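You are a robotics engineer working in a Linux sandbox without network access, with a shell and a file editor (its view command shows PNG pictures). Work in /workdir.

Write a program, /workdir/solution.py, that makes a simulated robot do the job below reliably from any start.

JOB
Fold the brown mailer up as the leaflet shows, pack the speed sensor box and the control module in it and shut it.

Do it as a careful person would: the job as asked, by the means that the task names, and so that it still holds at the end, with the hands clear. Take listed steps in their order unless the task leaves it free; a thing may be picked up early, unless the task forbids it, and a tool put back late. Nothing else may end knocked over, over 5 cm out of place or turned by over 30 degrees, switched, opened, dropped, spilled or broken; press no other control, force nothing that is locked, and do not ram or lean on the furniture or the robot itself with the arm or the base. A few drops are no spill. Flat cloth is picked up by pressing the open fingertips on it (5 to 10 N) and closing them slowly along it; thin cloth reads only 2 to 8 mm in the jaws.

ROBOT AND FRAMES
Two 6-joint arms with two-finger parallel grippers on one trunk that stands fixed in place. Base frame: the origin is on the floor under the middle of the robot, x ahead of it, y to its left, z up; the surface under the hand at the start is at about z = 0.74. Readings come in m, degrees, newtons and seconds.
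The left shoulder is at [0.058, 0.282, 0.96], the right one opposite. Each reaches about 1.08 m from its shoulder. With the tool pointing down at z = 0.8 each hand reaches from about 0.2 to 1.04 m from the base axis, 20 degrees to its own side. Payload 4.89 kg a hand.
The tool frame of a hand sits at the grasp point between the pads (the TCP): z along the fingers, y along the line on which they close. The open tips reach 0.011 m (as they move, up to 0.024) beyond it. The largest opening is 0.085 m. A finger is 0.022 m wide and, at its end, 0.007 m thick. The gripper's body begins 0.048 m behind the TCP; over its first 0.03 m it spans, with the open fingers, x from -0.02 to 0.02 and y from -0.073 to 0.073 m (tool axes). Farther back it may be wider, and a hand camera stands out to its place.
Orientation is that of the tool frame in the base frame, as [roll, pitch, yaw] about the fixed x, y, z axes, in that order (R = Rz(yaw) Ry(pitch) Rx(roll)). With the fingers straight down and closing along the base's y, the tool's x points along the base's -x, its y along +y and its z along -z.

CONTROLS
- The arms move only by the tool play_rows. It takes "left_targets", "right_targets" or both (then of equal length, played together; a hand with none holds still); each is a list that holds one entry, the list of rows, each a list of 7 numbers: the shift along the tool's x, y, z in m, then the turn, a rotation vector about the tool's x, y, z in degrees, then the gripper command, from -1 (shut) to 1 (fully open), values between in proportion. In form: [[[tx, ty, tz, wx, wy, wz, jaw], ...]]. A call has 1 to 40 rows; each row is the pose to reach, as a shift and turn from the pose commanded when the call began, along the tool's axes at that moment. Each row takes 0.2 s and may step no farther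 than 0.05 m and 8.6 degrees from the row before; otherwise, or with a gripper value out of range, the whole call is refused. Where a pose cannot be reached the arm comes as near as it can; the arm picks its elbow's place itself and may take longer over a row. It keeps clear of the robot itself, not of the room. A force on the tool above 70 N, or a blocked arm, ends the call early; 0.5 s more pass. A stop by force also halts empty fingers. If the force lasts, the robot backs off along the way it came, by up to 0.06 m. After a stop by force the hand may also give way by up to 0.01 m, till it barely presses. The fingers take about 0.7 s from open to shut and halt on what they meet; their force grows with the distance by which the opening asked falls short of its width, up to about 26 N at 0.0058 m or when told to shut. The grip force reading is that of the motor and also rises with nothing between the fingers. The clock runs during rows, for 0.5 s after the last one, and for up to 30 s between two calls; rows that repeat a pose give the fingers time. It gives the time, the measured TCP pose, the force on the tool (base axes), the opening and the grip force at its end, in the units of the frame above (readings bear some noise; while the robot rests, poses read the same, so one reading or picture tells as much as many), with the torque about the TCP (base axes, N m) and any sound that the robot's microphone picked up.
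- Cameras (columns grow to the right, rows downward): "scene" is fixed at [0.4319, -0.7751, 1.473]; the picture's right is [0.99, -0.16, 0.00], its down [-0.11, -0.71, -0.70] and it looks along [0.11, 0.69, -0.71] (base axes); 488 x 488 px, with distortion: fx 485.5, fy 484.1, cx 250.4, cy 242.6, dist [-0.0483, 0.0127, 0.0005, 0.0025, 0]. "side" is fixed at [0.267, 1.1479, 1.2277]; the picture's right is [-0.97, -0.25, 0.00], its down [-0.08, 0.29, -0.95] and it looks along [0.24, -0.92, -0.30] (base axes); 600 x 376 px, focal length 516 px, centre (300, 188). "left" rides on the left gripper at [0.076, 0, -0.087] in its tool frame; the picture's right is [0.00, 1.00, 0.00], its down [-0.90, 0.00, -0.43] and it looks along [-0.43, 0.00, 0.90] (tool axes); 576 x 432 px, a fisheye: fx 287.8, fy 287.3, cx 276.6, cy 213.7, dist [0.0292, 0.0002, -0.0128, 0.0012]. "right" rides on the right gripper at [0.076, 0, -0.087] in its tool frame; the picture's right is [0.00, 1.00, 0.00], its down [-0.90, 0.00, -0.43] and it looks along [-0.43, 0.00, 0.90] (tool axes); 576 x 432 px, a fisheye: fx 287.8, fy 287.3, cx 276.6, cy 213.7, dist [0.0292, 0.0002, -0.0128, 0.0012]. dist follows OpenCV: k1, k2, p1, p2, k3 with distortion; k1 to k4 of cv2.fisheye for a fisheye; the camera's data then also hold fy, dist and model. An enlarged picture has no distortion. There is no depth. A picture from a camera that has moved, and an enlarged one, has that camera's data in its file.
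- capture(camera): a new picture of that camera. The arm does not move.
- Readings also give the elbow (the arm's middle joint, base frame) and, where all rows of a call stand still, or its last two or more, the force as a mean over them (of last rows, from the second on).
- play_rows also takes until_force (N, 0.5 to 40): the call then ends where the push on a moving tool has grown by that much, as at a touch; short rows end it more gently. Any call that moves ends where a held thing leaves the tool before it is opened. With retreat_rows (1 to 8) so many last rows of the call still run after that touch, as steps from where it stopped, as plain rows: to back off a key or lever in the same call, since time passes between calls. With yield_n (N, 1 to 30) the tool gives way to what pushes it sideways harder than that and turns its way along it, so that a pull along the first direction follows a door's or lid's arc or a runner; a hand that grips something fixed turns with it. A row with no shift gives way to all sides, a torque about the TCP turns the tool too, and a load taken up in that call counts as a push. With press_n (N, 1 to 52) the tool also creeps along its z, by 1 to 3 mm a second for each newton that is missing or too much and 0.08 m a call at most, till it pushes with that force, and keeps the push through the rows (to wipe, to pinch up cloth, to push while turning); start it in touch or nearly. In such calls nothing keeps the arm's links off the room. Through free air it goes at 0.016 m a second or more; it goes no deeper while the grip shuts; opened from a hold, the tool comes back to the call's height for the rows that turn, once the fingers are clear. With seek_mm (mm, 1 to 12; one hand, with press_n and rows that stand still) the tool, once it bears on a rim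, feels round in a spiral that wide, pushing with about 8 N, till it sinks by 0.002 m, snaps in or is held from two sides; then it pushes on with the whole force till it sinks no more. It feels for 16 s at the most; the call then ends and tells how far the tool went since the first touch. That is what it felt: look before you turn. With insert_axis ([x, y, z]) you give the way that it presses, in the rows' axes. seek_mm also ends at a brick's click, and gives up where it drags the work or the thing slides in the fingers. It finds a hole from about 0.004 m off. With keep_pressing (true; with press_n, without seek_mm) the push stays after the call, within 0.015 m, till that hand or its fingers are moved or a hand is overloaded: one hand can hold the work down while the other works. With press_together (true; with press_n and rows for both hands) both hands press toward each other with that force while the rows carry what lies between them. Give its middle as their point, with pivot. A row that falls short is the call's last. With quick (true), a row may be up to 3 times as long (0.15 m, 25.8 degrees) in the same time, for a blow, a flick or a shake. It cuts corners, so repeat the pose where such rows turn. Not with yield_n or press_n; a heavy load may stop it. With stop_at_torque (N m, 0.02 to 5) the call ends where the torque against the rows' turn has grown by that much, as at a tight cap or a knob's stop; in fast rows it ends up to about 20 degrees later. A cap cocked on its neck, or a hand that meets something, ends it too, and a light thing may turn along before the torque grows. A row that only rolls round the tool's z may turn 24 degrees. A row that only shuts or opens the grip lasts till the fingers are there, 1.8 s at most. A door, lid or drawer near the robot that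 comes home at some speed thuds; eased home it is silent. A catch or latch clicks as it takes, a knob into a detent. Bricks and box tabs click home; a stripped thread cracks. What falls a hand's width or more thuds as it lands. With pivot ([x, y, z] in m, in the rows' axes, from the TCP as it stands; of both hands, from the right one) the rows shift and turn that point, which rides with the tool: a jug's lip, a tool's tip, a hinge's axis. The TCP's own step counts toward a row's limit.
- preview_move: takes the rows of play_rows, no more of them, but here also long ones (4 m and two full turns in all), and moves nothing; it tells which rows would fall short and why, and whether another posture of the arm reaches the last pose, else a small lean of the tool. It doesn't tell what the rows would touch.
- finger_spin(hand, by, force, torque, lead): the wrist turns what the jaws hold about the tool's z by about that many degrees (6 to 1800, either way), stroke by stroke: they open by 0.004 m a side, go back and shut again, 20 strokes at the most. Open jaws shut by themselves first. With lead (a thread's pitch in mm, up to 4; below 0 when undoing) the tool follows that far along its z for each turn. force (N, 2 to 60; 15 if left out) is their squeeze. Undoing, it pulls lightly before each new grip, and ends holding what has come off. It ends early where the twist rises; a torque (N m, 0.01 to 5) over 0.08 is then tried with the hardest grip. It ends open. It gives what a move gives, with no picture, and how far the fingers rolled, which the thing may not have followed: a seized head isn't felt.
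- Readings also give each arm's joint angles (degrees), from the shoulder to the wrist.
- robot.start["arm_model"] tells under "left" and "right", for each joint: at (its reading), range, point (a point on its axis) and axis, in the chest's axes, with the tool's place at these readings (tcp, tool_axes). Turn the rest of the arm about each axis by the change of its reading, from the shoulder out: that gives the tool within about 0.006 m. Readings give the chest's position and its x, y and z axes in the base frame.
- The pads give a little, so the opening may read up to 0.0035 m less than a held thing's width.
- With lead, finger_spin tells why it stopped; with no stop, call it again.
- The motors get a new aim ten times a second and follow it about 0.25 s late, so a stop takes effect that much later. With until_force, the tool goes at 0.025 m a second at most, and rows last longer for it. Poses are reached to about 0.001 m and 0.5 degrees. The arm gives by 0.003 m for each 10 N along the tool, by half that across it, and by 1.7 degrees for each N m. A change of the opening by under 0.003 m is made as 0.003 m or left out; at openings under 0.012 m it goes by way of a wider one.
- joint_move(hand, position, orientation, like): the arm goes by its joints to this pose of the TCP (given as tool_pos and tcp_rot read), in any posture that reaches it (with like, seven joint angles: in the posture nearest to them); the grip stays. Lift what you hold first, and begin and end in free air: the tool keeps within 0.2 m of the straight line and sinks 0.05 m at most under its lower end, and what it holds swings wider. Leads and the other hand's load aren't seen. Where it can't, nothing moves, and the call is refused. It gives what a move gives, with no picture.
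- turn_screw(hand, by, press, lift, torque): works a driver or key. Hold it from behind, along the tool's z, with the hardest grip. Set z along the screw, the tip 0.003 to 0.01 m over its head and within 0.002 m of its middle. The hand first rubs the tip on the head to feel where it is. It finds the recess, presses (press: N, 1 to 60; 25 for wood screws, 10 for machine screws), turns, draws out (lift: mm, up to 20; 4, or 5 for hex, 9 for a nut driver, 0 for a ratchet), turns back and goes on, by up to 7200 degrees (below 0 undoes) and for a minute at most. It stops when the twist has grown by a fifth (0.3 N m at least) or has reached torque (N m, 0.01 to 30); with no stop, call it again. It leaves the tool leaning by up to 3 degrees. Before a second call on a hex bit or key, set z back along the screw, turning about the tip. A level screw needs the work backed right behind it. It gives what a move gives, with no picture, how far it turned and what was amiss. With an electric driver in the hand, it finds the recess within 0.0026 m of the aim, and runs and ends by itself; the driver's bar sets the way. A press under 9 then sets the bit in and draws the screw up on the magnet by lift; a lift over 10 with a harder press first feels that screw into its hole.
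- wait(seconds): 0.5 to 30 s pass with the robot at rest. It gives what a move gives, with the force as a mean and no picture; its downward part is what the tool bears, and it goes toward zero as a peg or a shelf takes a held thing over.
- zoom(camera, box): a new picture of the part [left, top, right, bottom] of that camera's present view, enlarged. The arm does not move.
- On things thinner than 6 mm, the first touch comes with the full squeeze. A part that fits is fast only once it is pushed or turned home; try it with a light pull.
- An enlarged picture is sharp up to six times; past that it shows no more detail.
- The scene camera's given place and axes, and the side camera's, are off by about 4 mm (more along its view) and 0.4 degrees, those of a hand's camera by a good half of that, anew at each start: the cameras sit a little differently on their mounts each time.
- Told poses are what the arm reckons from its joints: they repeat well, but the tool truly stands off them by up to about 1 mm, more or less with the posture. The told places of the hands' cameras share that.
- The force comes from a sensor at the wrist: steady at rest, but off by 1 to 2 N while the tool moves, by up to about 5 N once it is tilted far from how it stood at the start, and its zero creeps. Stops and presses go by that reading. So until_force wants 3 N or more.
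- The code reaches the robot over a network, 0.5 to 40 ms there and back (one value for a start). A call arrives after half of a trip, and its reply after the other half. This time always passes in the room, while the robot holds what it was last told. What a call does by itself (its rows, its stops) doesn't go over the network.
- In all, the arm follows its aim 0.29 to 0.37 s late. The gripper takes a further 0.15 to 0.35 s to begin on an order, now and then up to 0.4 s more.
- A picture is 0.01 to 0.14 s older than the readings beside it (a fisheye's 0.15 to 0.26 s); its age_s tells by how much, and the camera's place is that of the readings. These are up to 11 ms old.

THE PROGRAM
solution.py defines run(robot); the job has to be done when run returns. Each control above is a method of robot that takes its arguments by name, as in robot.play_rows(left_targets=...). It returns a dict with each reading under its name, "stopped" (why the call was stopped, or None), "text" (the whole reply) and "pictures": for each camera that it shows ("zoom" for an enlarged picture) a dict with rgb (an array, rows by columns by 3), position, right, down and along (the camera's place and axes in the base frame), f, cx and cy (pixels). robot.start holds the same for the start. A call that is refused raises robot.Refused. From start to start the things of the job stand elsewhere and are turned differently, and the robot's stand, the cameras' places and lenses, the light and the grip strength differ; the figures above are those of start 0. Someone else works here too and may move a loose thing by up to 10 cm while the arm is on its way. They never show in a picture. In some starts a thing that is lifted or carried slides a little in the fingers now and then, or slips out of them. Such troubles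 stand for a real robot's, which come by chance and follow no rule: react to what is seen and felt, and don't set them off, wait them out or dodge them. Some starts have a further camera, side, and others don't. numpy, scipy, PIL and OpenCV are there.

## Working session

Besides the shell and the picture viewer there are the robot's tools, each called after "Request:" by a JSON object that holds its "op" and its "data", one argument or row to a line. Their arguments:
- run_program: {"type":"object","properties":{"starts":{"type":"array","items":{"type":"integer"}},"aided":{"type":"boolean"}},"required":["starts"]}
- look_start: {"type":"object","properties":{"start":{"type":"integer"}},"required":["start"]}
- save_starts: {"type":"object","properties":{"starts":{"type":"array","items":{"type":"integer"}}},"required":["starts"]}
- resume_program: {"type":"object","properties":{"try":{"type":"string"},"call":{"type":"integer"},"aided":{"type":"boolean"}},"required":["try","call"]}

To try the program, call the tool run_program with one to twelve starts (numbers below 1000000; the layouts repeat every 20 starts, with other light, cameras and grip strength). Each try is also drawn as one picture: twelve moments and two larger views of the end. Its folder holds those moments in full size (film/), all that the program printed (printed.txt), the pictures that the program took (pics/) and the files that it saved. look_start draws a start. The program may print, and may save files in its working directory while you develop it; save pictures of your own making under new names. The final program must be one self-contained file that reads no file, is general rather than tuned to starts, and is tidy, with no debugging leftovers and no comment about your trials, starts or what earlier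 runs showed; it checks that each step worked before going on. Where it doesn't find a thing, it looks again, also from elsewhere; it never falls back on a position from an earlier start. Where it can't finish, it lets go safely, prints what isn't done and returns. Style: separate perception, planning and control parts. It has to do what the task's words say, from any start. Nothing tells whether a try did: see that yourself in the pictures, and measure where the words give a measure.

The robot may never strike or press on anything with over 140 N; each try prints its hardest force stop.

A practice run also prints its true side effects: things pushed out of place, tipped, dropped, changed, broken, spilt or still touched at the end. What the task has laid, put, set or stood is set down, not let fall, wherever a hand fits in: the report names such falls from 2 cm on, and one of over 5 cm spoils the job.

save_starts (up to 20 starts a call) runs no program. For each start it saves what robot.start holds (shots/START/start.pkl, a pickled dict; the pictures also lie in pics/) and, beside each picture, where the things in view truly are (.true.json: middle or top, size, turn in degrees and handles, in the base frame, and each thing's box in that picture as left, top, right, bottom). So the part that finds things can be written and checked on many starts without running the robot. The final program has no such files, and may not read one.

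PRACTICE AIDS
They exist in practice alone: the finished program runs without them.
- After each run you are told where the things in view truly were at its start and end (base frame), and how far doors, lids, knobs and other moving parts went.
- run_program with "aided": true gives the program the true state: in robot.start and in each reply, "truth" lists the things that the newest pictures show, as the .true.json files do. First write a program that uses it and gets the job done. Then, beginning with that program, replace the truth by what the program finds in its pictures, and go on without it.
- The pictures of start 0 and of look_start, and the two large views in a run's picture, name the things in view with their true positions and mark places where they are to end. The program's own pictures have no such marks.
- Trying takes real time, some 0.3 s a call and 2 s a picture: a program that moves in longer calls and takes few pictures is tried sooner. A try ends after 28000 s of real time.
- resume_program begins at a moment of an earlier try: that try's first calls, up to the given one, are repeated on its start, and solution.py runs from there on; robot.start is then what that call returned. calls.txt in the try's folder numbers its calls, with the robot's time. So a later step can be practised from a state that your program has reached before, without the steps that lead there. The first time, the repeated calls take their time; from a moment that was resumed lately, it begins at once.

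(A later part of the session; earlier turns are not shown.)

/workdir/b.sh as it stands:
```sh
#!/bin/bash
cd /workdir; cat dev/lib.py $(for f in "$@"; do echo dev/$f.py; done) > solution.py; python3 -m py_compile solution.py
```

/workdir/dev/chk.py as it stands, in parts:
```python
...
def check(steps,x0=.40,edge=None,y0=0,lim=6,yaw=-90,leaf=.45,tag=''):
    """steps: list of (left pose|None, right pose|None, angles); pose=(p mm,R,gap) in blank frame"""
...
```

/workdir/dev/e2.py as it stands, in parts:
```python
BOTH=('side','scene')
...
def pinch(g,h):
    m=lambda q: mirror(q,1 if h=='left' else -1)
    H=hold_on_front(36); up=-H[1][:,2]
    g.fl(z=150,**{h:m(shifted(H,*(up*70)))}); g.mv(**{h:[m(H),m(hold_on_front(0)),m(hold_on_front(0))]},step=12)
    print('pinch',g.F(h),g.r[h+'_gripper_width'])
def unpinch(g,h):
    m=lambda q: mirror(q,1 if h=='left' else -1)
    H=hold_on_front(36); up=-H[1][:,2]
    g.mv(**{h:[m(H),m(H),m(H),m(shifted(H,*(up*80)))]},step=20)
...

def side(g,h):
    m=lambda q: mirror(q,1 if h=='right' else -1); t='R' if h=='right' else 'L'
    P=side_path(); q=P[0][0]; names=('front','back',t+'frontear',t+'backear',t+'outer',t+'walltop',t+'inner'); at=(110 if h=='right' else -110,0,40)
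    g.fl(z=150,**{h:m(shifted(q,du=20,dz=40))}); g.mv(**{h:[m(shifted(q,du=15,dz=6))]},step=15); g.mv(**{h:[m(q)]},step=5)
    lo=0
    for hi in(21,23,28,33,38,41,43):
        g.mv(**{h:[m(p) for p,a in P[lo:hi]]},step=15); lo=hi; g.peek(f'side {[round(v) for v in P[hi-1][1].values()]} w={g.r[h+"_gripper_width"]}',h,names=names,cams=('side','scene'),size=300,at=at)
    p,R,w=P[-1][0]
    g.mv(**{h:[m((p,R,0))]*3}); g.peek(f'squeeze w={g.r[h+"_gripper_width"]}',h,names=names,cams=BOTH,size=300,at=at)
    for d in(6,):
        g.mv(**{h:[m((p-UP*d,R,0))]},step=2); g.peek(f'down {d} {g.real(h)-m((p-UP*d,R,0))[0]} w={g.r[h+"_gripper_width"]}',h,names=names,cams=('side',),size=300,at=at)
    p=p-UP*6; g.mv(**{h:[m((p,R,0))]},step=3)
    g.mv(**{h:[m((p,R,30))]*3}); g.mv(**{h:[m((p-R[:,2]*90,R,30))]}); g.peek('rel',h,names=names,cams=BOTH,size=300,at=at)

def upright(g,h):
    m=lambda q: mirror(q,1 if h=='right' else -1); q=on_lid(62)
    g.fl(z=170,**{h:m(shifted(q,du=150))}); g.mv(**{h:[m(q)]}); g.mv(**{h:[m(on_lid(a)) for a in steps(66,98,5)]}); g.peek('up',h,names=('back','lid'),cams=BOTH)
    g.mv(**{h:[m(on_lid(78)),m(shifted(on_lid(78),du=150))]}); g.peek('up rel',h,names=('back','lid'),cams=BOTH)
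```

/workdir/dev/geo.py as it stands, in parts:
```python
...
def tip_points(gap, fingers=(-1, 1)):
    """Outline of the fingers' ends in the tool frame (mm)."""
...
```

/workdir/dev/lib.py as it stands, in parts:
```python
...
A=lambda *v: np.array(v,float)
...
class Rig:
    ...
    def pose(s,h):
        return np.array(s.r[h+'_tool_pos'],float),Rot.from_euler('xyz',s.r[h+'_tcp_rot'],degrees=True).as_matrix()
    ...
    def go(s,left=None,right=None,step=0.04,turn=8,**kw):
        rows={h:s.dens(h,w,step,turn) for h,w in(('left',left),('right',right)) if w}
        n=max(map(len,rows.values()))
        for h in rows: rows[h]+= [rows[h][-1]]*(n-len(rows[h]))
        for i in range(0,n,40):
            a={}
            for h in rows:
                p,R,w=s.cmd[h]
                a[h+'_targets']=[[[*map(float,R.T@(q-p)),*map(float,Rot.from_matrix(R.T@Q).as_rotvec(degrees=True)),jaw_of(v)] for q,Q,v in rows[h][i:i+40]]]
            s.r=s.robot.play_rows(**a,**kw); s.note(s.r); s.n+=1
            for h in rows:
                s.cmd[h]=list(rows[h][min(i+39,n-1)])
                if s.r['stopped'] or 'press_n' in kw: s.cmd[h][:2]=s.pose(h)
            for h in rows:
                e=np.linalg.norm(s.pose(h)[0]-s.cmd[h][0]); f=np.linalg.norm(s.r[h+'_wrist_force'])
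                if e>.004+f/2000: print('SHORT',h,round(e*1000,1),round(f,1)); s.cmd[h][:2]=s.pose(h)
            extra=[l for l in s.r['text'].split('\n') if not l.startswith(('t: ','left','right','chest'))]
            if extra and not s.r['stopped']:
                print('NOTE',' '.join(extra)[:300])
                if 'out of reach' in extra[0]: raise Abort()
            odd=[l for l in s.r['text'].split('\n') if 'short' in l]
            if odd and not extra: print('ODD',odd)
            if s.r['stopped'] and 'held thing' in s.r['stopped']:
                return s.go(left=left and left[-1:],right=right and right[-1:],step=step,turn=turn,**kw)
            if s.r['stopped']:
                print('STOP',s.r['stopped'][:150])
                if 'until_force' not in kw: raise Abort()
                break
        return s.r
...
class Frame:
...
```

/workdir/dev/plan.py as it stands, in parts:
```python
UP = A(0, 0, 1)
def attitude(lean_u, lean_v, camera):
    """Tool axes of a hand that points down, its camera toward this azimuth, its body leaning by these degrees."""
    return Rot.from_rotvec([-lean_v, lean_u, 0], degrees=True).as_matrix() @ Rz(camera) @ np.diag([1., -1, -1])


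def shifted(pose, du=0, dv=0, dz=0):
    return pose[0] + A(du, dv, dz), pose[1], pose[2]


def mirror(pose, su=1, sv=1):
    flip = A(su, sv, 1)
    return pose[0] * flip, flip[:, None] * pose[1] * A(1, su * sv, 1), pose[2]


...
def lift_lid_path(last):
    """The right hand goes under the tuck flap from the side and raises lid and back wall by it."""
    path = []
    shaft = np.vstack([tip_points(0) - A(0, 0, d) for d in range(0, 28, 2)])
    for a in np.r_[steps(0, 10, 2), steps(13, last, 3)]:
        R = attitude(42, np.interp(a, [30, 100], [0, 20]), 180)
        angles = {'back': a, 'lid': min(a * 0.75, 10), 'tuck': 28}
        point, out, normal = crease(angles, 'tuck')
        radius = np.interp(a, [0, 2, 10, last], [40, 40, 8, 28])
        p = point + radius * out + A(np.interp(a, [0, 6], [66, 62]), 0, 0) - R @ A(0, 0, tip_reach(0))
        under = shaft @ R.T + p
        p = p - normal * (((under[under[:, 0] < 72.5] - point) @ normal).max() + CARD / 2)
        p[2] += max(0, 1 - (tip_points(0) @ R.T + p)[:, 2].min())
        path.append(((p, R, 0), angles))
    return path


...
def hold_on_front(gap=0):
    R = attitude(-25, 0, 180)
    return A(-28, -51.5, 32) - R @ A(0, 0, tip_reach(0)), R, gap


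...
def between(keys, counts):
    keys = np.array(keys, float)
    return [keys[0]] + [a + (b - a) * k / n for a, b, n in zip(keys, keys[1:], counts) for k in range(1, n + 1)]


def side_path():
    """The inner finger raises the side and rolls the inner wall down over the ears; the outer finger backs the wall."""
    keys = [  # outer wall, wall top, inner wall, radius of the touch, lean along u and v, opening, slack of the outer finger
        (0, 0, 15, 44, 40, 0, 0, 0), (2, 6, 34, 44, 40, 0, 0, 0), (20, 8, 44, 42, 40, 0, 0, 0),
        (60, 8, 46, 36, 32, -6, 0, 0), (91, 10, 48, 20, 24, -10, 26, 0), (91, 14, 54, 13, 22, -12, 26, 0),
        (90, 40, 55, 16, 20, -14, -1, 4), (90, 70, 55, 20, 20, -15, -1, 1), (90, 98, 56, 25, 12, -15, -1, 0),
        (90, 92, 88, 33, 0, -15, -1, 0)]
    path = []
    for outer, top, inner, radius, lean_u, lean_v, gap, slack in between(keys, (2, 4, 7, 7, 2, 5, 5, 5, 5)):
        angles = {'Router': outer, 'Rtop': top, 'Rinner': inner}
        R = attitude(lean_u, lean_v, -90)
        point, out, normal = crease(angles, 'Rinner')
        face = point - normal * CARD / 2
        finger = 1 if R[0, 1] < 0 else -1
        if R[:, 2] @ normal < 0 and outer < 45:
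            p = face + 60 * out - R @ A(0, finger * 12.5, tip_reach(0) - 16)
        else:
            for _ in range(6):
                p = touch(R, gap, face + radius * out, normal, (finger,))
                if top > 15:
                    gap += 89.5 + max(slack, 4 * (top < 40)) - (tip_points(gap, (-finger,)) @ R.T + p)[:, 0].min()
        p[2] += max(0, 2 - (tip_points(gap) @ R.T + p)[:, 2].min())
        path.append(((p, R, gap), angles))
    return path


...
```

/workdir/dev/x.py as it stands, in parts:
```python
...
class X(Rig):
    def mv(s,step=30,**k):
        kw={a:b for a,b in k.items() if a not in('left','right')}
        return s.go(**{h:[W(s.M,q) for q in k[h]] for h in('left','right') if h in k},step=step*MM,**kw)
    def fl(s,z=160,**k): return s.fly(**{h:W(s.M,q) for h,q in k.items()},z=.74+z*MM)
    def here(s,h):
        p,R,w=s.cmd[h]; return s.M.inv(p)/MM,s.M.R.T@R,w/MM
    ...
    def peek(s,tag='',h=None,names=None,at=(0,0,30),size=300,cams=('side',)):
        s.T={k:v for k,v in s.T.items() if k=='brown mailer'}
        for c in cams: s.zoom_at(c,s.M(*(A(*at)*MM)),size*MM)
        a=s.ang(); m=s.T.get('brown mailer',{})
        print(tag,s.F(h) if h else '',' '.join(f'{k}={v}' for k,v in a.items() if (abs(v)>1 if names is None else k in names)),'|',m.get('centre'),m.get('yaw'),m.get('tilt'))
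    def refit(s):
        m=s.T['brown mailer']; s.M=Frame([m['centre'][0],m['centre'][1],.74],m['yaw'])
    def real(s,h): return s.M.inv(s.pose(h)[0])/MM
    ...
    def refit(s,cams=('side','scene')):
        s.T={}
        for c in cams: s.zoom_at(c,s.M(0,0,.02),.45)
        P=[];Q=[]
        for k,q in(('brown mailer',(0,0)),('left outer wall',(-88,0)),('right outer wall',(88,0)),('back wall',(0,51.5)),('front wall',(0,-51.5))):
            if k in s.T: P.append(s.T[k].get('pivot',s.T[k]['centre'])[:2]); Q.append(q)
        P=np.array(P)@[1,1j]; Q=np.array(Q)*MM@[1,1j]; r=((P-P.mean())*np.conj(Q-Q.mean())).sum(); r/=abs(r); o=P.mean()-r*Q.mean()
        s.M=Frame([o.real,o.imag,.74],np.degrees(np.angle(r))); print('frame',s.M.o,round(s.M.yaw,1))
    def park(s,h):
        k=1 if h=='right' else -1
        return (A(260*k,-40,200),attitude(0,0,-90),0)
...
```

Request:
{"op": "resume_program", "data": {
  "try": "029_start0",
  "call": 309,
  "aided": true
}}

```text
start 0: the program ran to its end; ended at 352 s after 69 calls; force stops 0; side effects: wj mailer front is still touched; picture: runs/030_start0/film.png
truly, at the start (base frame, m): brown mailer middle [0.51, 0.011, 0.741], turned -92.0 degrees; speed sensor box middle [0.476, 0.281, 0.749], turned -130.0 degrees; brown mailer inside top [0.514, 0.01, 0.743], turned -92.0 degrees; control module middle [0.516, -0.385, 0.749], turned 117.0 degrees; brown mailer left inner wall middle [0.517, 0.195, 0.741], turned to -0.0 degrees (shut 90.0, open 0.0); brown mailer left wall top middle [0.516, 0.162, 0.741], turned to -0.0 degrees (shut 90.0, open 0.0); brown mailer left back ear middle [0.594, 0.115, 0.741], turned to 0.0 degrees (shut 90.0, open 0.0); brown mailer left outer wall middle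 [0.515, 0.129, 0.741], turned to -0.0 degrees (shut 90.0, open 0.0); brown mailer left lid wing middle [0.675, 0.103, 0.741], turned to 0.0 degrees (shut 90.0, open 0.0); brown mailer left front ear middle [0.434, 0.121, 0.741], turned to -0.0 degrees (shut 90.0, open 0.0); brown mailer right inner wall middle [0.502, -0.174, 0.741], turned to -0.0 degrees (shut 90.0, open 0.0); brown mailer back wall middle [0.591, 0.007, 0.741], turned to -0.0 degrees (shut 90.0, open 0.0); brown mailer lid middle [0.671, 0.004, 0.741], turned to -0.0 degrees (shut 90.0, open 0.0); brown mailer right wall top middle [0.504, -0.141, 0.741], turned to -0.0 degrees (shut 90.0, open 0.0); brown mailer tuck flap middle [0.747, 0.001, 0.741], turned to -0.0 degrees (shut 90.0, open 0.0); brown mailer right back ear middle [0.585, -0.1, 0.741], turned to 0.0 degrees (shut 90.0, open 0.0)
truly, at the end (base frame, m): brown mailer middle [0.411, 0.01, 0.742], turned -89.0 degrees; speed sensor box middle [0.476, 0.281, 0.749], turned -130.0 degrees; brown mailer inside top [0.415, 0.01, 0.743], turned -89.0 degrees; control module middle [0.516, -0.385, 0.749], turned 117.0 degrees; brown mailer front wall middle [0.359, 0.009, 0.771], turned to 89.7 degrees (shut 90.0, open 0.0); brown mailer right front ear middle [0.384, -0.078, 0.77], turned to 82.2 degrees (shut 90.0, open 0.0); brown mailer left inner wall middle [0.408, 0.11, 0.806], turned to 75.6 degrees (shut 90.0, open 0.0); brown mailer left wall top middle [0.408, 0.136, 0.792], turned to 31.5 degrees (shut 90.0, open 0.0); brown mailer left lid wing middle [0.467, 0.111, 0.851], turned to 0.1 degrees (shut 90.0, open 0.0); brown mailer left front ear middle [0.379, 0.096, 0.77], turned to 86.1 degrees (shut 90.0, open 0.0);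 brown mailer right back ear middle [0.445, -0.078, 0.772], turned to 80.1 degrees (shut 90.0, open 0.0); brown mailer left outer wall middle [0.408, 0.117, 0.765], turned to 51.2 degrees (shut 90.0, open 0.0); brown mailer right outer wall middle [0.414, -0.108, 0.742], turned to 0.2 degrees (shut 90.0, open 0.0); brown mailer left back ear middle [0.44, 0.099, 0.772], turned to 82.8 degrees (shut 90.0, open 0.0); brown mailer back wall middle [0.465, 0.012, 0.772], turned to 85.6 degrees (shut 90.0, open 0.0); brown mailer lid middle [0.47, 0.012, 0.851], turned to 1.2 degrees (shut 90.0, open 0.0)
truly, parts that move: brown mailer left inner wall turns from 90 (shut) to 0 (open) degrees: -0 at the start, -0 to 139.8 on the way, 75.6 at the end; brown mailer left wall top turns from 90 (shut) to 0 (open) degrees: -0 at the start, -0 to 59.7 on the way, 31.5 at the end; brown mailer left back ear turns from 90 (shut) to 0 (open) degrees: 0 at the start, 0 to 90 on the way, 82.8 at the end; brown mailer left outer wall turns from 90 (shut) to 0 (open) degrees: -0 at the start, -0 to 90.5 on the way, 51.2 at the end; brown mailer left lid wing turns from 90 (shut) to 0 (open) degrees: 0 at the start, 0 to 0.1 on the way, 0.1 at the end; brown mailer left front ear turns from 90 (shut) to 0 (open) degrees: -0 at the start, -0 to 90.2 on the way, 86.1 at the end; brown mailer right inner wall turns from 90 (shut) to 0 (open) degrees: -0 at the start, -0 to 24.5 on the way, 24.5 at the end; brown mailer back wall turns from 90 (shut) to 0 (open) degrees: -0 at the start, -0 to 92.7 on the way, 85.6 at the end
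frame [0.4107 0.01   0.74  ] -88.7
up [ 0.5  0.3 -0.2] back=92.7 lid=6.3 | [0.41, 0.01, 0.744] -88.0 2
up rel [ 1.2 -1.3 -0.4] back=90.3 lid=1.4 | [0.411, 0.01, 0.742] -89.0 0
side [91, 10, 48] w=0.0264 [-1.7 -2.2  5. ] back=85.5 front=89.8 Lbackear=87.6 Lfrontear=88.5 Linner=65.1 Louter=78.3 Lwalltop=13.6 | [0.411, 0.009, 0.742] -89.0 0
side [91, 14, 54] w=0.0359 [-0.5  0.1  2.1] back=85.5 front=89.8 Lbackear=88.0 Lfrontear=88.7 Linner=73.0 Louter=80.4 Lwalltop=11.6 | [0.411, 0.009, 0.742] -89.0 0
side [90, 40, 55] w=0.0279 [-2.6  0.6  2.8] back=85.5 front=89.9 Lbackear=90.0 Lfrontear=90.0 Linner=78.4 Louter=90.4 Lwalltop=13.9 | [0.411, 0.009, 0.742] -89.0 0
side [90, 70, 55] w=0.0283 [-1.   0.   2.1] back=85.4 front=89.9 Lbackear=89.8 Lfrontear=89.8 Linner=110.5 Louter=90.3 Lwalltop=12.7 | [0.411, 0.01, 0.742] -89.0 0
side [90, 98, 56] w=0.0207 [-0.5  0.1  3.6] back=85.5 front=89.9 Lbackear=89.9 Lfrontear=89.9 Linner=139.8 Louter=90.4 Lwalltop=10.8 | [0.411, 0.01, 0.742] -89.0 0
side [90, 94, 75] w=0.0177 [-1.1  3.6  7.4] back=85.5 front=90.0 Lbackear=89.9 Lfrontear=90.0 Linner=132.6 Louter=90.4 Lwalltop=28.8 | [0.41, 0.01, 0.742] -88.0 0
side [90, 92, 88] w=0.0123 [-0.5  7.7 11.2] back=85.7 front=90.0 Lbackear=90.0 Lfrontear=90.2 Linner=125.9 Louter=90.5 Lwalltop=46.8 | [0.41, 0.01, 0.742] -88.0 0
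squeeze w=0.0091 [-3.8  5.3  8.4] back=85.7 front=90.2 Lbackear=89.9 Lfrontear=89.9 Linner=121.3 Louter=90.5 Lwalltop=58.1 | [0.409, 0.01, 0.742] -88.0 0
down 6 [-0.6754  1.5441  9.4365] w=0.0091 [-5.4  3.1 22.8] back=85.8 front=90.2 Lbackear=89.9 Lfrontear=89.9 Linner=120.2 Louter=90.4 Lwalltop=59.3 | [0.409, 0.01, 0.742] -88.0 0
SHORT left 9.6 0.9
SHORT left 9.3 0.3
rel [ 0.3 -0.   0.1] back=85.6 front=89.7 Lbackear=82.8 Lfrontear=86.1 Linner=75.6 Louter=51.2 Lwalltop=31.5 | [0.411, 0.01, 0.742] -89.0 0
```

```bash
cd /workdir; cat >> dev/plan.py <<'E'


def on_ridge(lean, gap, z):
    """The fingers straddle the double wall; leaning, the palm's edge comes down on its ridge at height z."""
    R = attitude(0, -lean, -90)
    return A(84.6, -22, z) - R @ A(15, 0, -48), R, gap
E
cat > dev/t1.py <<'E'
from chk import *
exec(open('/workdir/dev/plan.py').read())
S={'front':90,'back':90,'lid':3,'tuck':31,'Linner':25,'Rinner':25}
E0={k:-31 for k in('Rfrontear','Lfrontear','Rbackear','Lbackear')}; E1={k:90 for k in E0}
for x0 in(.345,.545):
  for L in(30,35,40):
    q=on_ridge(L,12,63.3); print(q[0].round(),(tip_points(12)@q[1].T+q[0]).min(0).round(),(tip_points(12)@q[1].T+q[0]).max(0).round())
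    check([(hold_on_front(3),q,{**S,**E1,'Router':90,'Rtop':90,'Rinner':90})],x0,tag='side',lim=2)
E
cd dev; python t1.py; cd ..; grep play runs/030_start0/calls.txt | tail -14 | tr '\n' ';'
```

```text
[85. 15. 29.] [66. 15.  4.] [103.  35.  20.]
side x0 0.345 l.link+|front:1@0 l.link-|front:1@0 l.pad+|front:0@0 l.pad-|front:-0@0 r.link-|Router:2@0 r.pad+|Rinner:1@0 r.pad-|Router:1@0 r.palm|Rinner:2@0 r.palm|Router:2@0 r.palm|Rtop:-0@0
[85. 18. 33.] [66. 20.  8.] [103.  39.  25.]
side x0 0.345 l.link+|front:1@0 l.link-|front:1@0 l.pad+|front:0@0 l.pad-|front:-0@0 r.link-|Router:2@0 r.pad+|Rinner:1@0 r.pad-|Router:1@0 r.palm|Rinner:2@0 r.palm|Router:2@0 r.palm|Rtop:-0@0
[85. 20. 36.] [66. 24. 12.] [103.  42.  30.]
side x0 0.345 l.link+|front:1@0 l.link-|front:1@0 l.pad+|front:0@0 l.pad-|front:-0@0 r.link-|Router:2@0 r.pad+|Rinner:1@0 r.pad-|Router:1@0 r.palm|Rinner:2@0 r.palm|Router:2@0 r.palm|Rtop:-0@0
[85. 15. 29.] [66. 15.  4.] [103.  35.  20.]
side x0 0.545 l.link+|front:1@0 l.link-|front:1@0 l.pad+|front:0@0 l.pad-|front:-0@0 r.link-|Router:2@0 r.pad+|Rinner:1@0 r.pad-|Router:1@0 r.palm|Rinner:2@0 r.palm|Router:2@0 r.palm|Rtop:-0@0
[85. 18. 33.] [66. 20.  8.] [103.  39.  25.]
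side x0 0.545 l.link+|front:1@0 l.link-|front:1@0 l.pad+|front:0@0 l.pad-|front:-0@0 r.link-|Router:2@0 r.pad+|Rinner:1@0 r.pad-|Router:1@0 r.palm|Rinner:2@0 r.palm|Router:2@0 r.palm|Rtop:-0@0
[85. 20. 36.] [66. 24. 12.] [103.  42.  30.]
side x0 0.545 l.link+|front:1@0 l.link-|front:1@0 l.pad+|front:0@0 l.pad-|front:-0@0 r.link-|Router:2@0 r.pad+|Rinner:1@0 r.pad-|Router:1@0 r.palm|Rinner:2@0 r.palm|Router:2@0 r.palm|Rtop:-0@0
327 326.0 s play_rows;328 327.4 s play_rows;329 332.4 s play_rows;334 334.3 s play_rows;339 336.6 s play_rows;344 338.3 s play_rows;349 340.0 s play_rows;354 342.0 s play_rows;359 343.7 s play_rows;364 345.9 s play_rows;369 347.2 s play_rows;372 348.0 s play_rows;373 350.5 s play_rows;374 351.8 s play_rows;
```

```bash
cd /workdir; cat > dev/e3.py <<'E'
def exp(g):
    g.M=Frame([0.4107,0.01,0.74],-88.7); h='left'; t='L'; m=lambda q: mirror(q,-1)
    names=('front','back',t+'outer',t+'walltop',t+'inner'); at=(-110,0,40)
    g.mv(left=[m(on_ridge(25,15,85)),m(on_ridge(38,13,72))],step=8,turn=5)
    for z in(72,67,63,59,55,51):
        g.mv(left=[m(on_ridge(38,13,z))],step=2); g.peek(f'z {z} {(g.real(h)-g.here(h)[0]).round(1)} w={g.r[h+"_gripper_width"]}',h,names=names,cams=BOTH,size=300,at=at)
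    g.mv(left=[m(on_ridge(38,0,51))]*2); g.peek(f'sq w={g.r[h+"_gripper_width"]}',h,names=names,cams=BOTH,size=300,at=at)
    g.mv(left=[m(on_ridge(38,30,51))]*2); p,R,w=g.here(h); g.mv(left=[(p-R[:,2]*90,R,30)]); g.peek('rel',h,names=names,cams=BOTH,size=300,at=at)
E
./b.sh geo plan x e2 e3
```

```text
(no output)
```

Request:
{"op": "resume_program", "data": {
  "try": "030_start0",
  "call": 354,
  "aided": true
}}

```text
start 0: the program ran to its end; ended at 358 s after 43 calls; force stops 0; side effects: wj mailer front is still touched; picture: runs/031_start0/film.png
truly, at the start (base frame, m): brown mailer middle [0.51, 0.011, 0.741], turned -92.0 degrees; speed sensor box middle [0.476, 0.281, 0.749], turned -130.0 degrees; brown mailer inside top [0.514, 0.01, 0.743], turned -92.0 degrees; control module middle [0.516, -0.385, 0.749], turned 117.0 degrees; brown mailer left inner wall middle [0.517, 0.195, 0.741], turned to -0.0 degrees (shut 90.0, open 0.0); brown mailer left wall top middle [0.516, 0.162, 0.741], turned to -0.0 degrees (shut 90.0, open 0.0); brown mailer left back ear middle [0.594, 0.115, 0.741], turned to 0.0 degrees (shut 90.0, open 0.0); brown mailer left outer wall middle [0.515, 0.129, 0.741], turned to -0.0 degrees (shut 90.0, open 0.0); brown mailer left lid wing middle [0.675, 0.103, 0.741], turned to 0.0 degrees (shut 90.0, open 0.0); brown mailer left front ear middle [0.434, 0.121, 0.741], turned to -0.0 degrees (shut 90.0, open 0.0); brown mailer right inner wall middle [0.502, -0.174, 0.741], turned to -0.0 degrees (shut 90.0, open 0.0); brown mailer back wall middle [0.591, 0.007, 0.741], turned to -0.0 degrees (shut 90.0, open 0.0); brown mailer lid middle [0.671, 0.004, 0.741], turned to -0.0 degrees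 (shut 90.0, open 0.0); brown mailer right wall top middle [0.504, -0.141, 0.741], turned to -0.0 degrees (shut 90.0, open 0.0); brown mailer tuck flap middle [0.747, 0.001, 0.741], turned to -0.0 degrees (shut 90.0, open 0.0); brown mailer right back ear middle [0.585, -0.1, 0.741], turned to 0.0 degrees (shut 90.0, open 0.0)
truly, at the end (base frame, m): brown mailer middle [0.411, 0.011, 0.742], turned -89.0 degrees; speed sensor box middle [0.476, 0.281, 0.749], turned -130.0 degrees; brown mailer inside top [0.415, 0.011, 0.743], turned -89.0 degrees; control module middle [0.516, -0.385, 0.749], turned 117.0 degrees; brown mailer front wall middle [0.36, 0.01, 0.771], turned to 89.5 degrees (shut 90.0, open 0.0); brown mailer left inner wall middle [0.409, 0.106, 0.801], turned to 76.2 degrees (shut 90.0, open 0.0); brown mailer right front ear middle [0.384, -0.078, 0.77], turned to 82.2 degrees (shut 90.0, open 0.0); brown mailer left front ear middle [0.38, 0.097, 0.77], turned to 86.1 degrees (shut 90.0, open 0.0); brown mailer left wall top middle [0.408, 0.135, 0.793], turned to 40.7 degrees (shut 90.0, open 0.0); brown mailer left outer wall middle [0.409, 0.117, 0.766], turned to 53.2 degrees (shut 90.0, open 0.0); brown mailer left back ear middle [0.441, 0.099, 0.772], turned to 83.1 degrees (shut 90.0, open 0.0); brown mailer left lid wing middle [0.468, 0.111, 0.851], turned to 0.1 degrees (shut 90.0, open 0.0); brown mailer right back ear middle [0.445, -0.077, 0.772], turned to 80.0 degrees (shut 90.0, open 0.0); brown mailer right outer wall middle [0.414, -0.108, 0.742], turned to 0.2 degrees (shut 90.0, open 0.0); brown mailer back wall middle [0.465, 0.012, 0.772], turned to 85.5 degrees (shut 90.0, open 0.0); brown mailer lid middle [0.471,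 0.012, 0.851], turned to 1.0 degrees (shut 90.0, open 0.0)
truly, parts that move: brown mailer left inner wall turns from 90 (shut) to 0 (open) degrees: -0 at the start, -0 to 139.8 on the way, 76.2 at the end; brown mailer left wall top turns from 90 (shut) to 0 (open) degrees: -0 at the start, -0 to 75 on the way, 40.7 at the end; brown mailer left back ear turns from 90 (shut) to 0 (open) degrees: 0 at the start, 0 to 90 on the way, 83.1 at the end; brown mailer left outer wall turns from 90 (shut) to 0 (open) degrees: -0 at the start, -0 to 90.5 on the way, 53.2 at the end; brown mailer left lid wing turns from 90 (shut) to 0 (open) degrees: 0 at the start, 0 to 0.1 on the way, 0.1 at the end; brown mailer left front ear turns from 90 (shut) to 0 (open) degrees: -0 at the start, -0 to 90.1 on the way, 86.1 at the end; brown mailer right inner wall turns from 90 (shut) to 0 (open) degrees: -0 at the start, -0 to 24.5 on the way, 24.5 at the end; brown mailer back wall turns from 90 (shut) to 0 (open) degrees: -0 at the start, -0 to 92.7 on the way, 85.5 at the end
z 72 [ 0.5 -2.6 -3.9] w=0.0131 [ 1.5 -2.6  0.6] back=85.7 front=89.5 Linner=123.6 Louter=90.4 Lwalltop=50.6 | [0.413, 0.011, 0.742] -89.0 0
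z 67 [ 0.6 -0.4 -0.3] w=0.0131 [-0.4  0.1 -3.3] back=85.7 front=89.5 Linner=122.4 Louter=90.4 Lwalltop=52.6 | [0.413, 0.011, 0.743] -89.0 1
z 63 [ 0.4 -0.6  1.1] w=0.0127 [-0.7  0.1  2.3] back=85.7 front=89.5 Linner=122.2 Louter=90.4 Lwalltop=53.0 | [0.412, 0.011, 0.742] -89.0 0
z 59 [ 0.5 -0.6  4.8] w=0.0127 [-1.9  0.3 11.1] back=85.7 front=89.5 Linner=120.6 Louter=90.4 Lwalltop=55.0 | [0.412, 0.011, 0.742] -89.0 0
z 55 [ 0.4 -0.5  6.6] w=0.0131 [-2.1 -1.9 18.3] back=85.7 front=89.4 Linner=105.7 Louter=89.6 Lwalltop=70.5 | [0.412, 0.01, 0.742] -89.0 0
z 51 [ 0.4 -0.6 10.2] w=0.0131 [ 0.2 -1.6 26.2] back=85.7 front=89.4 Linner=105.6 Louter=89.6 Lwalltop=70.5 | [0.412, 0.01, 0.742] -89.0 0
sq w=0.0097 [-4.4 -1.1 26.6] back=85.7 front=89.6 Linner=105.2 Louter=89.8 Lwalltop=75.0 | [0.412, 0.01, 0.742] -89.0 0
SHORT left 10.6 2.5
SHORT left 12.2 1.9
rel [-1.   1.3 -0.9] back=85.5 front=89.5 Linner=76.2 Louter=53.2 Lwalltop=40.7 | [0.411, 0.011, 0.742] -89.0 0
```

```bash
cd /workdir; grep play runs/031_start0/calls.txt | tail -6 | tr '\n' ';'; cat > dev/e3.py <<'E'
def exp(g):
    g.M=Frame([0.4107,0.01,0.74],-88.7); h='left'; t='L'; m=lambda q: mirror(q,-1)
    names=('front','back',t+'outer',t+'walltop',t+'inner'); at=(-110,0,40)
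    p,R,w=g.here(h); print(p)
    for d,w in((0,0),(3,0),(6,0),(9,0),(12,0)):
        g.mv(left=[(p-UP*d,R,w)],step=2); g.peek(f'd {d} {(g.real(h)-p).round(1)} w={g.r[h+"_gripper_width"]}',h,names=names,cams=BOTH,size=300,at=at)
    g.mv(left=[(p,R,0),(p+UP*10,R,0)],step=3); g.peek(f'up w={g.r[h+"_gripper_width"]}',h,names=names,cams=BOTH,size=300,at=at)
    g.mv(left=[(p+UP*10,R,30)]*2); p,R,w=g.here(h); g.mv(left=[(p-R[:,2]*90,R,30)]); g.peek('rel',h,names=names,cams=BOTH,size=300,at=at)
E
./b.sh geo plan x e2 e3
```

```text
372 350.3 s play_rows;377 351.4 s play_rows;382 352.5 s play_rows;387 354.7 s play_rows;392 357.0 s play_rows;393 358.2 s play_rows;
```

Request:
{"op": "resume_program", "data": {
  "try": "031_start0",
  "call": 387,
  "aided": true
}}

```text
start 0: the program ran to its end; ended at 365 s after 36 calls; force stops 0; side effects: wj mailer front is still touched; picture: runs/032_start0/film.png
truly, at the start (base frame, m): brown mailer middle [0.51, 0.011, 0.741], turned -92.0 degrees; speed sensor box middle [0.476, 0.281, 0.749], turned -130.0 degrees; brown mailer inside top [0.514, 0.01, 0.743], turned -92.0 degrees; control module middle [0.516, -0.385, 0.749], turned 117.0 degrees; brown mailer left inner wall middle [0.517, 0.195, 0.741], turned to -0.0 degrees (shut 90.0, open 0.0); brown mailer left wall top middle [0.516, 0.162, 0.741], turned to -0.0 degrees (shut 90.0, open 0.0); brown mailer left back ear middle [0.594, 0.115, 0.741], turned to 0.0 degrees (shut 90.0, open 0.0); brown mailer left outer wall middle [0.515, 0.129, 0.741], turned to -0.0 degrees (shut 90.0, open 0.0); brown mailer left lid wing middle [0.675, 0.103, 0.741], turned to 0.0 degrees (shut 90.0, open 0.0); brown mailer left front ear middle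 [0.434, 0.121, 0.741], turned to -0.0 degrees (shut 90.0, open 0.0); brown mailer right inner wall middle [0.502, -0.174, 0.741], turned to -0.0 degrees (shut 90.0, open 0.0); brown mailer back wall middle [0.591, 0.007, 0.741], turned to -0.0 degrees (shut 90.0, open 0.0); brown mailer lid middle [0.671, 0.004, 0.741], turned to -0.0 degrees (shut 90.0, open 0.0); brown mailer right wall top middle [0.504, -0.141, 0.741], turned to -0.0 degrees (shut 90.0, open 0.0); brown mailer tuck flap middle [0.747, 0.001, 0.741], turned to -0.0 degrees (shut 90.0, open 0.0); brown mailer right back ear middle [0.585, -0.1, 0.741], turned to 0.0 degrees (shut 90.0, open 0.0)
truly, at the end (base frame, m): brown mailer middle [0.411, 0.01, 0.743], turned -89.0 degrees; speed sensor box middle [0.476, 0.281, 0.749], turned -130.0 degrees; brown mailer inside top [0.415, 0.01, 0.744], turned -89.0 degrees; control module middle [0.516, -0.385, 0.749], turned 117.0 degrees; brown mailer front wall middle [0.36, 0.009, 0.772], turned to 90.6 degrees (shut 90.0, open 0.0); brown mailer right front ear middle [0.384, -0.078, 0.771], turned to 82.2 degrees (shut 90.0, open 0.0); brown mailer left wall top middle [0.408, 0.096, 0.802], turned to 93.5 degrees (shut 90.0, open 0.0); brown mailer left front ear middle [0.38, 0.095, 0.77], turned to 89.4 degrees (shut 90.0, open 0.0); brown mailer left inner wall middle [0.409, 0.092, 0.773], turned to 85.8 degrees (shut 90.0, open 0.0); brown mailer left lid wing middle [0.46, 0.111, 0.853], turned to 0.1 degrees (shut 90.0, open 0.0); brown mailer left outer wall middle [0.409, 0.099, 0.772], turned to 89.5 degrees (shut 90.0, open 0.0); brown mailer right back ear middle [0.443, -0.078, 0.773], turned to 80.0 degrees (shut 90.0, open 0.0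); brown mailer left back ear middle [0.438, 0.096, 0.772], turned to 89.4 degrees (shut 90.0, open 0.0); brown mailer right outer wall middle [0.414, -0.108, 0.743], turned to 0.2 degrees (shut 90.0, open 0.0); brown mailer back wall middle [0.463, 0.012, 0.773], turned to 88.7 degrees (shut 90.0, open 0.0); brown mailer lid middle [0.463, 0.012, 0.853], turned to 1.1 degrees (shut 90.0, open 0.0)
truly, parts that move: brown mailer left inner wall turns from 90 (shut) to 0 (open) degrees: -0 at the start, -0 to 132.6 on the way, 85.8 at the end; brown mailer left wall top turns from 90 (shut) to 0 (open) degrees: -0 at the start, -0 to 94.9 on the way, 93.5 at the end; brown mailer left back ear turns from 90 (shut) to 0 (open) degrees: 0 at the start, 0 to 90 on the way, 89.4 at the end; brown mailer left outer wall turns from 90 (shut) to 0 (open) degrees: -0 at the start, -0 to 90.5 on the way, 89.5 at the end; brown mailer left lid wing turns from 90 (shut) to 0 (open) degrees: 0 at the start, 0 to 0.1 on the way, 0.1 at the end; brown mailer left front ear turns from 90 (shut) to 0 (open) degrees: -0 at the start, -0 to 90.1 on the way, 89.4 at the end; brown mailer right inner wall turns from 90 (shut) to 0 (open) degrees: -0 at the start, -0 to -0 on the way, -0 at the end; brown mailer back wall turns from 90 (shut) to 0 (open) degrees: -0 at the start, -0 to 88.7 on the way, 88.7 at the end
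[-85.0923  18.9354  32.3   ]
d 0 [ 0.2  0.1 -0.3] w=0.0097 [-5.1  0.  28.6] back=85.7 front=89.7 Linner=102.2 Louter=89.7 Lwalltop=78.1 | [0.412, 0.01, 0.742] -89.0 0
NOTE heard: click
d 3 [ 0.2  0.2 -0.9] w=0.0101 [-4.2  0.6 33.1] back=87.9 front=89.7 Linner=97.5 Louter=89.6 Lwalltop=82.9 | [0.412, 0.01, 0.742] -89.0 0
d 6 [ 0.3  0.4 -1.8] w=0.0101 [-4.  -6.3 45.5] back=88.5 front=89.7 Linner=90.5 Louter=89.6 Lwalltop=90.0 | [0.412, 0.009, 0.742] -89.0 0
d 9 [ 0.6 -0.  -2.7] w=0.0101 [-2.7  3.4 40.7] back=88.6 front=89.8 Linner=85.6 Louter=89.6 Lwalltop=94.8 | [0.412, 0.009, 0.742] -90.0 0
d 12 [ 0.7 -0.6 -3. ] w=0.0101 [-3.3  0.3 48.7] back=88.6 front=89.7 Linner=85.6 Louter=89.6 Lwalltop=94.9 | [0.411, 0.009, 0.742] -89.0 0
SHORT left 10.1 2.1
up w=0.0097 [-1.7 -0.4 -1.2] back=88.7 front=90.9 Linner=85.6 Louter=89.6 Lwalltop=94.9 | [0.413, 0.009, 0.744] -89.0 2
rel [-2.2  0.7 -1.4] back=88.7 front=90.6 Linner=85.8 Louter=89.5 Lwalltop=93.5 | [0.411, 0.01, 0.743] -89.0 1
```

```bash
cd /workdir
python - <<'E'
s=open('dev/plan.py').read()
a=s.index("        (0, 0, 15, 44, 40"); b=s.index("    path = []\n    for outer, top, inner")
s=s[:a]+'''        (0, 0, 15, 44, 40, 0, 0, 0), (2, 6, 34, 44, 40, 0, 0, 0), (20, 8, 44, 42, 40, 0, 0, 0),
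        (55, 8, 44, 42, 32, -5, 0, 0), (90, 9, 46, 42, 22, -9, 44, 0), (90, 12, 70, 36, 20, -12, 50, 6),
        (90, 12, 100, 34, 20, -14, 44, 1), (90, 12, 135, 32, 10, -15, 30, 0), (90, 28, 133, 32, 0, -18, 18, 0)]
'''+s[b:]
s=s.replace("between(keys, (2, 4, 7, 7, 2, 5, 5, 5, 5))","between(keys, (2, 4, 6, 6, 4, 5, 5, 4))")
s=s.replace("""                if top > 15:
                    gap += 89.5 + max(slack, 4 * (top < 40)) - ""","""                if inner >= 70:
                    gap += 89.5 + slack - """)
open('dev/plan.py','w').write(s)
s=open('dev/e2.py').read()
a=s.index("def side(g,h)"); b=s.index("def upright")
s=s[:a]+'''def side(g,h):
    m=lambda q: mirror(q,1 if h=='right' else -1); t='R' if h=='right' else 'L'
    P=side_path(); q=P[0][0]; names=('front','back',t+'frontear',t+'backear',t+'outer',t+'walltop',t+'inner'); at=(110 if h=='right' else -110,0,40)
    pk=lambda tag: g.peek(f'{tag} w={g.r[h+"_gripper_width"]}',h,names=names,cams=BOTH,size=300,at=at)
    g.fl(z=150,**{h:m(shifted(q,du=20,dz=40))}); g.mv(**{h:[m(shifted(q,du=15,dz=6))]},step=15); g.mv(**{h:[m(q)]},step=5)
    g.mv(**{h:[m(p) for p,a in P]},step=15); pk('rolled')
    g.mv(**{h:[m(on_ridge(28,15,82)),m(on_ridge(38,13,70))]},step=8,turn=5); g.mv(**{h:[m(on_ridge(38,13,54))]},step=3); pk('ridge')
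    g.mv(**{h:[m(on_ridge(38,0,54))]}); g.mv(**{h:[m(on_ridge(38,0,43))]},step=2); pk('press')
    g.mv(**{h:[m(on_ridge(38,0,62))]},step=4); g.mv(**{h:[m(on_ridge(38,30,62))]}); p,R,w=g.here(h); g.mv(**{h:[(p-R[:,2]*90,R,30)]}); pk('rel')
'''+s[b:]
open('dev/e2.py','w').write(s)
s=open('dev/lib.py').read()
s=s.replace("if e>.004+f/2000: print(","if e>.003+f/1800: print(")
open('dev/lib.py','w').write(s)
E
cat > dev/t1.py <<'E'
from chk import *
exec(open('/workdir/dev/plan.py').read())
S={'front':90,'back':90,'lid':3,'tuck':31,'Linner':25,'Rinner':25}
E0={k:-31 for k in('Rfrontear','Lfrontear','Rbackear','Lbackear')}; E1={k:90 for k in E0}
P=side_path(); print(len(P))
check([(None,p,{**S,**E1,**a}) for p,a in P],.4,tag='side',lim=3)
print([(*p[0].round().astype(int).tolist(),round(p[2])) for p,a in P[16::2]])
E
cd dev; python t1.py; cd ..; cat > dev/e3.py <<'E'
def exp(g):
    g.refit(); g.fl(left=g.park('left'),z=200); unpinch(g,'right'); g.fl(right=g.park('right'),z=200); g.refit()
    pinch(g,'left'); side(g,'right'); unpinch(g,'left'); g.fl(left=g.park('left'),right=g.park('right'),z=220); g.refit(); g.peek('end',cams=BOTH,size=400)
E
./b.sh geo plan x e2 e3; tail -1 runs/032_start0/calls.txt
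```

```text
37
side x0 0.4 r.fback+|Rinner:-1@6 r.pad+|Rinner:-0@0 r.pad-|Rbackear:3@35 r.pad-|Router:-0@32 r.pad-|Rtop:0@36 r.pad-|table:2@0
[(103, 3, 112, 29), (88, 4, 104, 44), (84, 4, 95, 47), (81, 4, 88, 46), (80, 4, 81, 45), (80, 4, 75, 41), (80, 3, 70, 36), (81, 2, 67, 30), (83, 1, 64, 22), (82, 0, 63, 20), (81, -1, 62, 17)]
423 364.6 s zoom
```

Request:
{"op": "resume_program", "data": {
  "try": "032_start0",
  "call": 423,
  "aided": true
}}

```text
start 0: the program ran to its end; ended at 413 s after 50 calls; force stops 0; side effects: none; picture: runs/033_start0/film.png
truly, at the start (base frame, m): brown mailer middle [0.51, 0.011, 0.741], turned -92.0 degrees; speed sensor box middle [0.476, 0.281, 0.749], turned -130.0 degrees; brown mailer inside top [0.514, 0.01, 0.743], turned -92.0 degrees; control module middle [0.516, -0.385, 0.749], turned 117.0 degrees; brown mailer left inner wall middle [0.517, 0.195, 0.741], turned to -0.0 degrees (shut 90.0, open 0.0); brown mailer left wall top middle [0.516, 0.162, 0.741], turned to -0.0 degrees (shut 90.0, open 0.0); brown mailer left back ear middle [0.594, 0.115, 0.741], turned to 0.0 degrees (shut 90.0, open 0.0); brown mailer left outer wall middle [0.515, 0.129, 0.741], turned to -0.0 degrees (shut 90.0, open 0.0); brown mailer left lid wing middle [0.675, 0.103, 0.741], turned to 0.0 degrees (shut 90.0, open 0.0); brown mailer left front ear middle [0.434, 0.121, 0.741], turned to -0.0 degrees (shut 90.0, open 0.0); brown mailer right inner wall middle [0.502, -0.174, 0.741], turned to -0.0 degrees (shut 90.0, open 0.0); brown mailer back wall middle [0.591, 0.007, 0.741], turned to -0.0 degrees (shut 90.0, open 0.0); brown mailer lid middle [0.671, 0.004, 0.741], turned to -0.0 degrees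 (shut 90.0, open 0.0); brown mailer right wall top middle [0.504, -0.141, 0.741], turned to -0.0 degrees (shut 90.0, open 0.0); brown mailer tuck flap middle [0.747, 0.001, 0.741], turned to -0.0 degrees (shut 90.0, open 0.0); brown mailer right back ear middle [0.585, -0.1, 0.741], turned to 0.0 degrees (shut 90.0, open 0.0)
truly, at the end (base frame, m): brown mailer middle [0.411, 0.01, 0.741], turned -89.0 degrees; speed sensor box middle [0.476, 0.281, 0.749], turned -130.0 degrees; brown mailer inside top [0.415, 0.01, 0.743], turned -89.0 degrees; control module middle [0.516, -0.385, 0.749], turned 117.0 degrees; brown mailer left lid wing middle [0.461, 0.11, 0.852], turned to 0.1 degrees (shut 90.0, open 0.0); brown mailer right lid wing middle [0.465, -0.088, 0.852], turned to 0.1 degrees (shut 90.0, open 0.0); brown mailer left wall top middle [0.409, 0.095, 0.801], turned to 93.5 degrees (shut 90.0, open 0.0); brown mailer right wall top middle [0.413, -0.075, 0.801], turned to 92.4 degrees (shut 90.0, open 0.0); brown mailer left outer wall middle [0.409, 0.099, 0.772], turned to 89.6 degrees (shut 90.0, open 0.0); brown mailer left front ear middle [0.38, 0.094, 0.77], turned to 89.4 degrees (shut 90.0, open 0.0); brown mailer right outer wall middle [0.413, -0.078, 0.772], turned to 89.5 degrees (shut 90.0, open 0.0); brown mailer left inner wall middle [0.409, 0.091, 0.772], turned to 85.8 degrees (shut 90.0, open 0.0); brown mailer right inner wall middle [0.413, -0.071, 0.772], turned to 86.9 degrees (shut 90.0, open 0.0); brown mailer left back ear middle [0.438, 0.096, 0.77], turned to 89.4 degrees (shut 90.0, open 0.0); brown mailer tuck flap middle [0.449, 0.011, 0.924], turned to 30.5 degrees (shut 90.0, open 0.0); brown mailer lid middle [0.463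, 0.011, 0.851], turned to 0.8 degrees (shut 90.0, open 0.0)
truly, parts that move: brown mailer left inner wall turns from 90 (shut) to 0 (open) degrees: -0 at the start, -0 to 105.5 on the way, 85.8 at the end; brown mailer left wall top turns from 90 (shut) to 0 (open) degrees: -0 at the start, -0 to 94.9 on the way, 93.5 at the end; brown mailer left back ear turns from 90 (shut) to 0 (open) degrees: 0 at the start, 0 to 89.5 on the way, 89.4 at the end; brown mailer left outer wall turns from 90 (shut) to 0 (open) degrees: -0 at the start, -0 to 89.8 on the way, 89.6 at the end; brown mailer left lid wing turns from 90 (shut) to 0 (open) degrees: 0 at the start, 0 to 0.1 on the way, 0.1 at the end; brown mailer left front ear turns from 90 (shut) to 0 (open) degrees: -0 at the start, -0 to 89.5 on the way, 89.4 at the end; brown mailer right inner wall turns from 90 (shut) to 0 (open) degrees: -0 at the start, -0 to 138.1 on the way, 86.9 at the end; brown mailer back wall turns from 90 (shut) to 0 (open) degrees: -0 at the start, -0 to 89.3 on the way, 89.3 at the end
frame [0.4112 0.01   0.74  ] -88.7
frame [0.411 0.01  0.74 ] -88.7
pinch [-0.3 -0.5 -0.6] 0.0029
rolled w=0.0192 [-3.5 -0.4  0.3] front=89.7 Rbackear=90.0 Rfrontear=90.0 Rinner=138.0 Router=90.4 Rwalltop=16.7 | [0.411, 0.009, 0.742] -89.0 0
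ridge w=0.0141 [-5.1 -1.7 20.6] back=88.6 front=89.5 Rbackear=89.4 Rfrontear=89.4 Rinner=105.4 Router=89.6 Rwalltop=69.8 | [0.412, 0.009, 0.742] -89.0 0
NOTE heard: click
press w=0.0097 [-2.5  1.6 36.8] back=89.2 front=89.6 Rbackear=89.4 Rfrontear=89.4 Rinner=88.6 Router=89.6 Rwalltop=91.9 | [0.411, 0.011, 0.742] -88.0 0
rel w=0.0304 [-1.2 -1.3 -1.2] front=90.6 Rbackear=89.4 Rfrontear=89.4 Rinner=86.9 Router=89.5 Rwalltop=92.4 | [0.411, 0.01, 0.742] -89.0 1
frame [0.411 0.01  0.74 ] -88.7
end  Lbackear=89.4 Lfrontear=89.4 Linner=85.8 Louter=89.6 Lwalltop=93.5 Rbackear=89.4 Rfrontear=89.4 Rinner=86.9 Router=89.5 Rwalltop=92.4 | [0.411, 0.01, 0.741] -89.0 0
```

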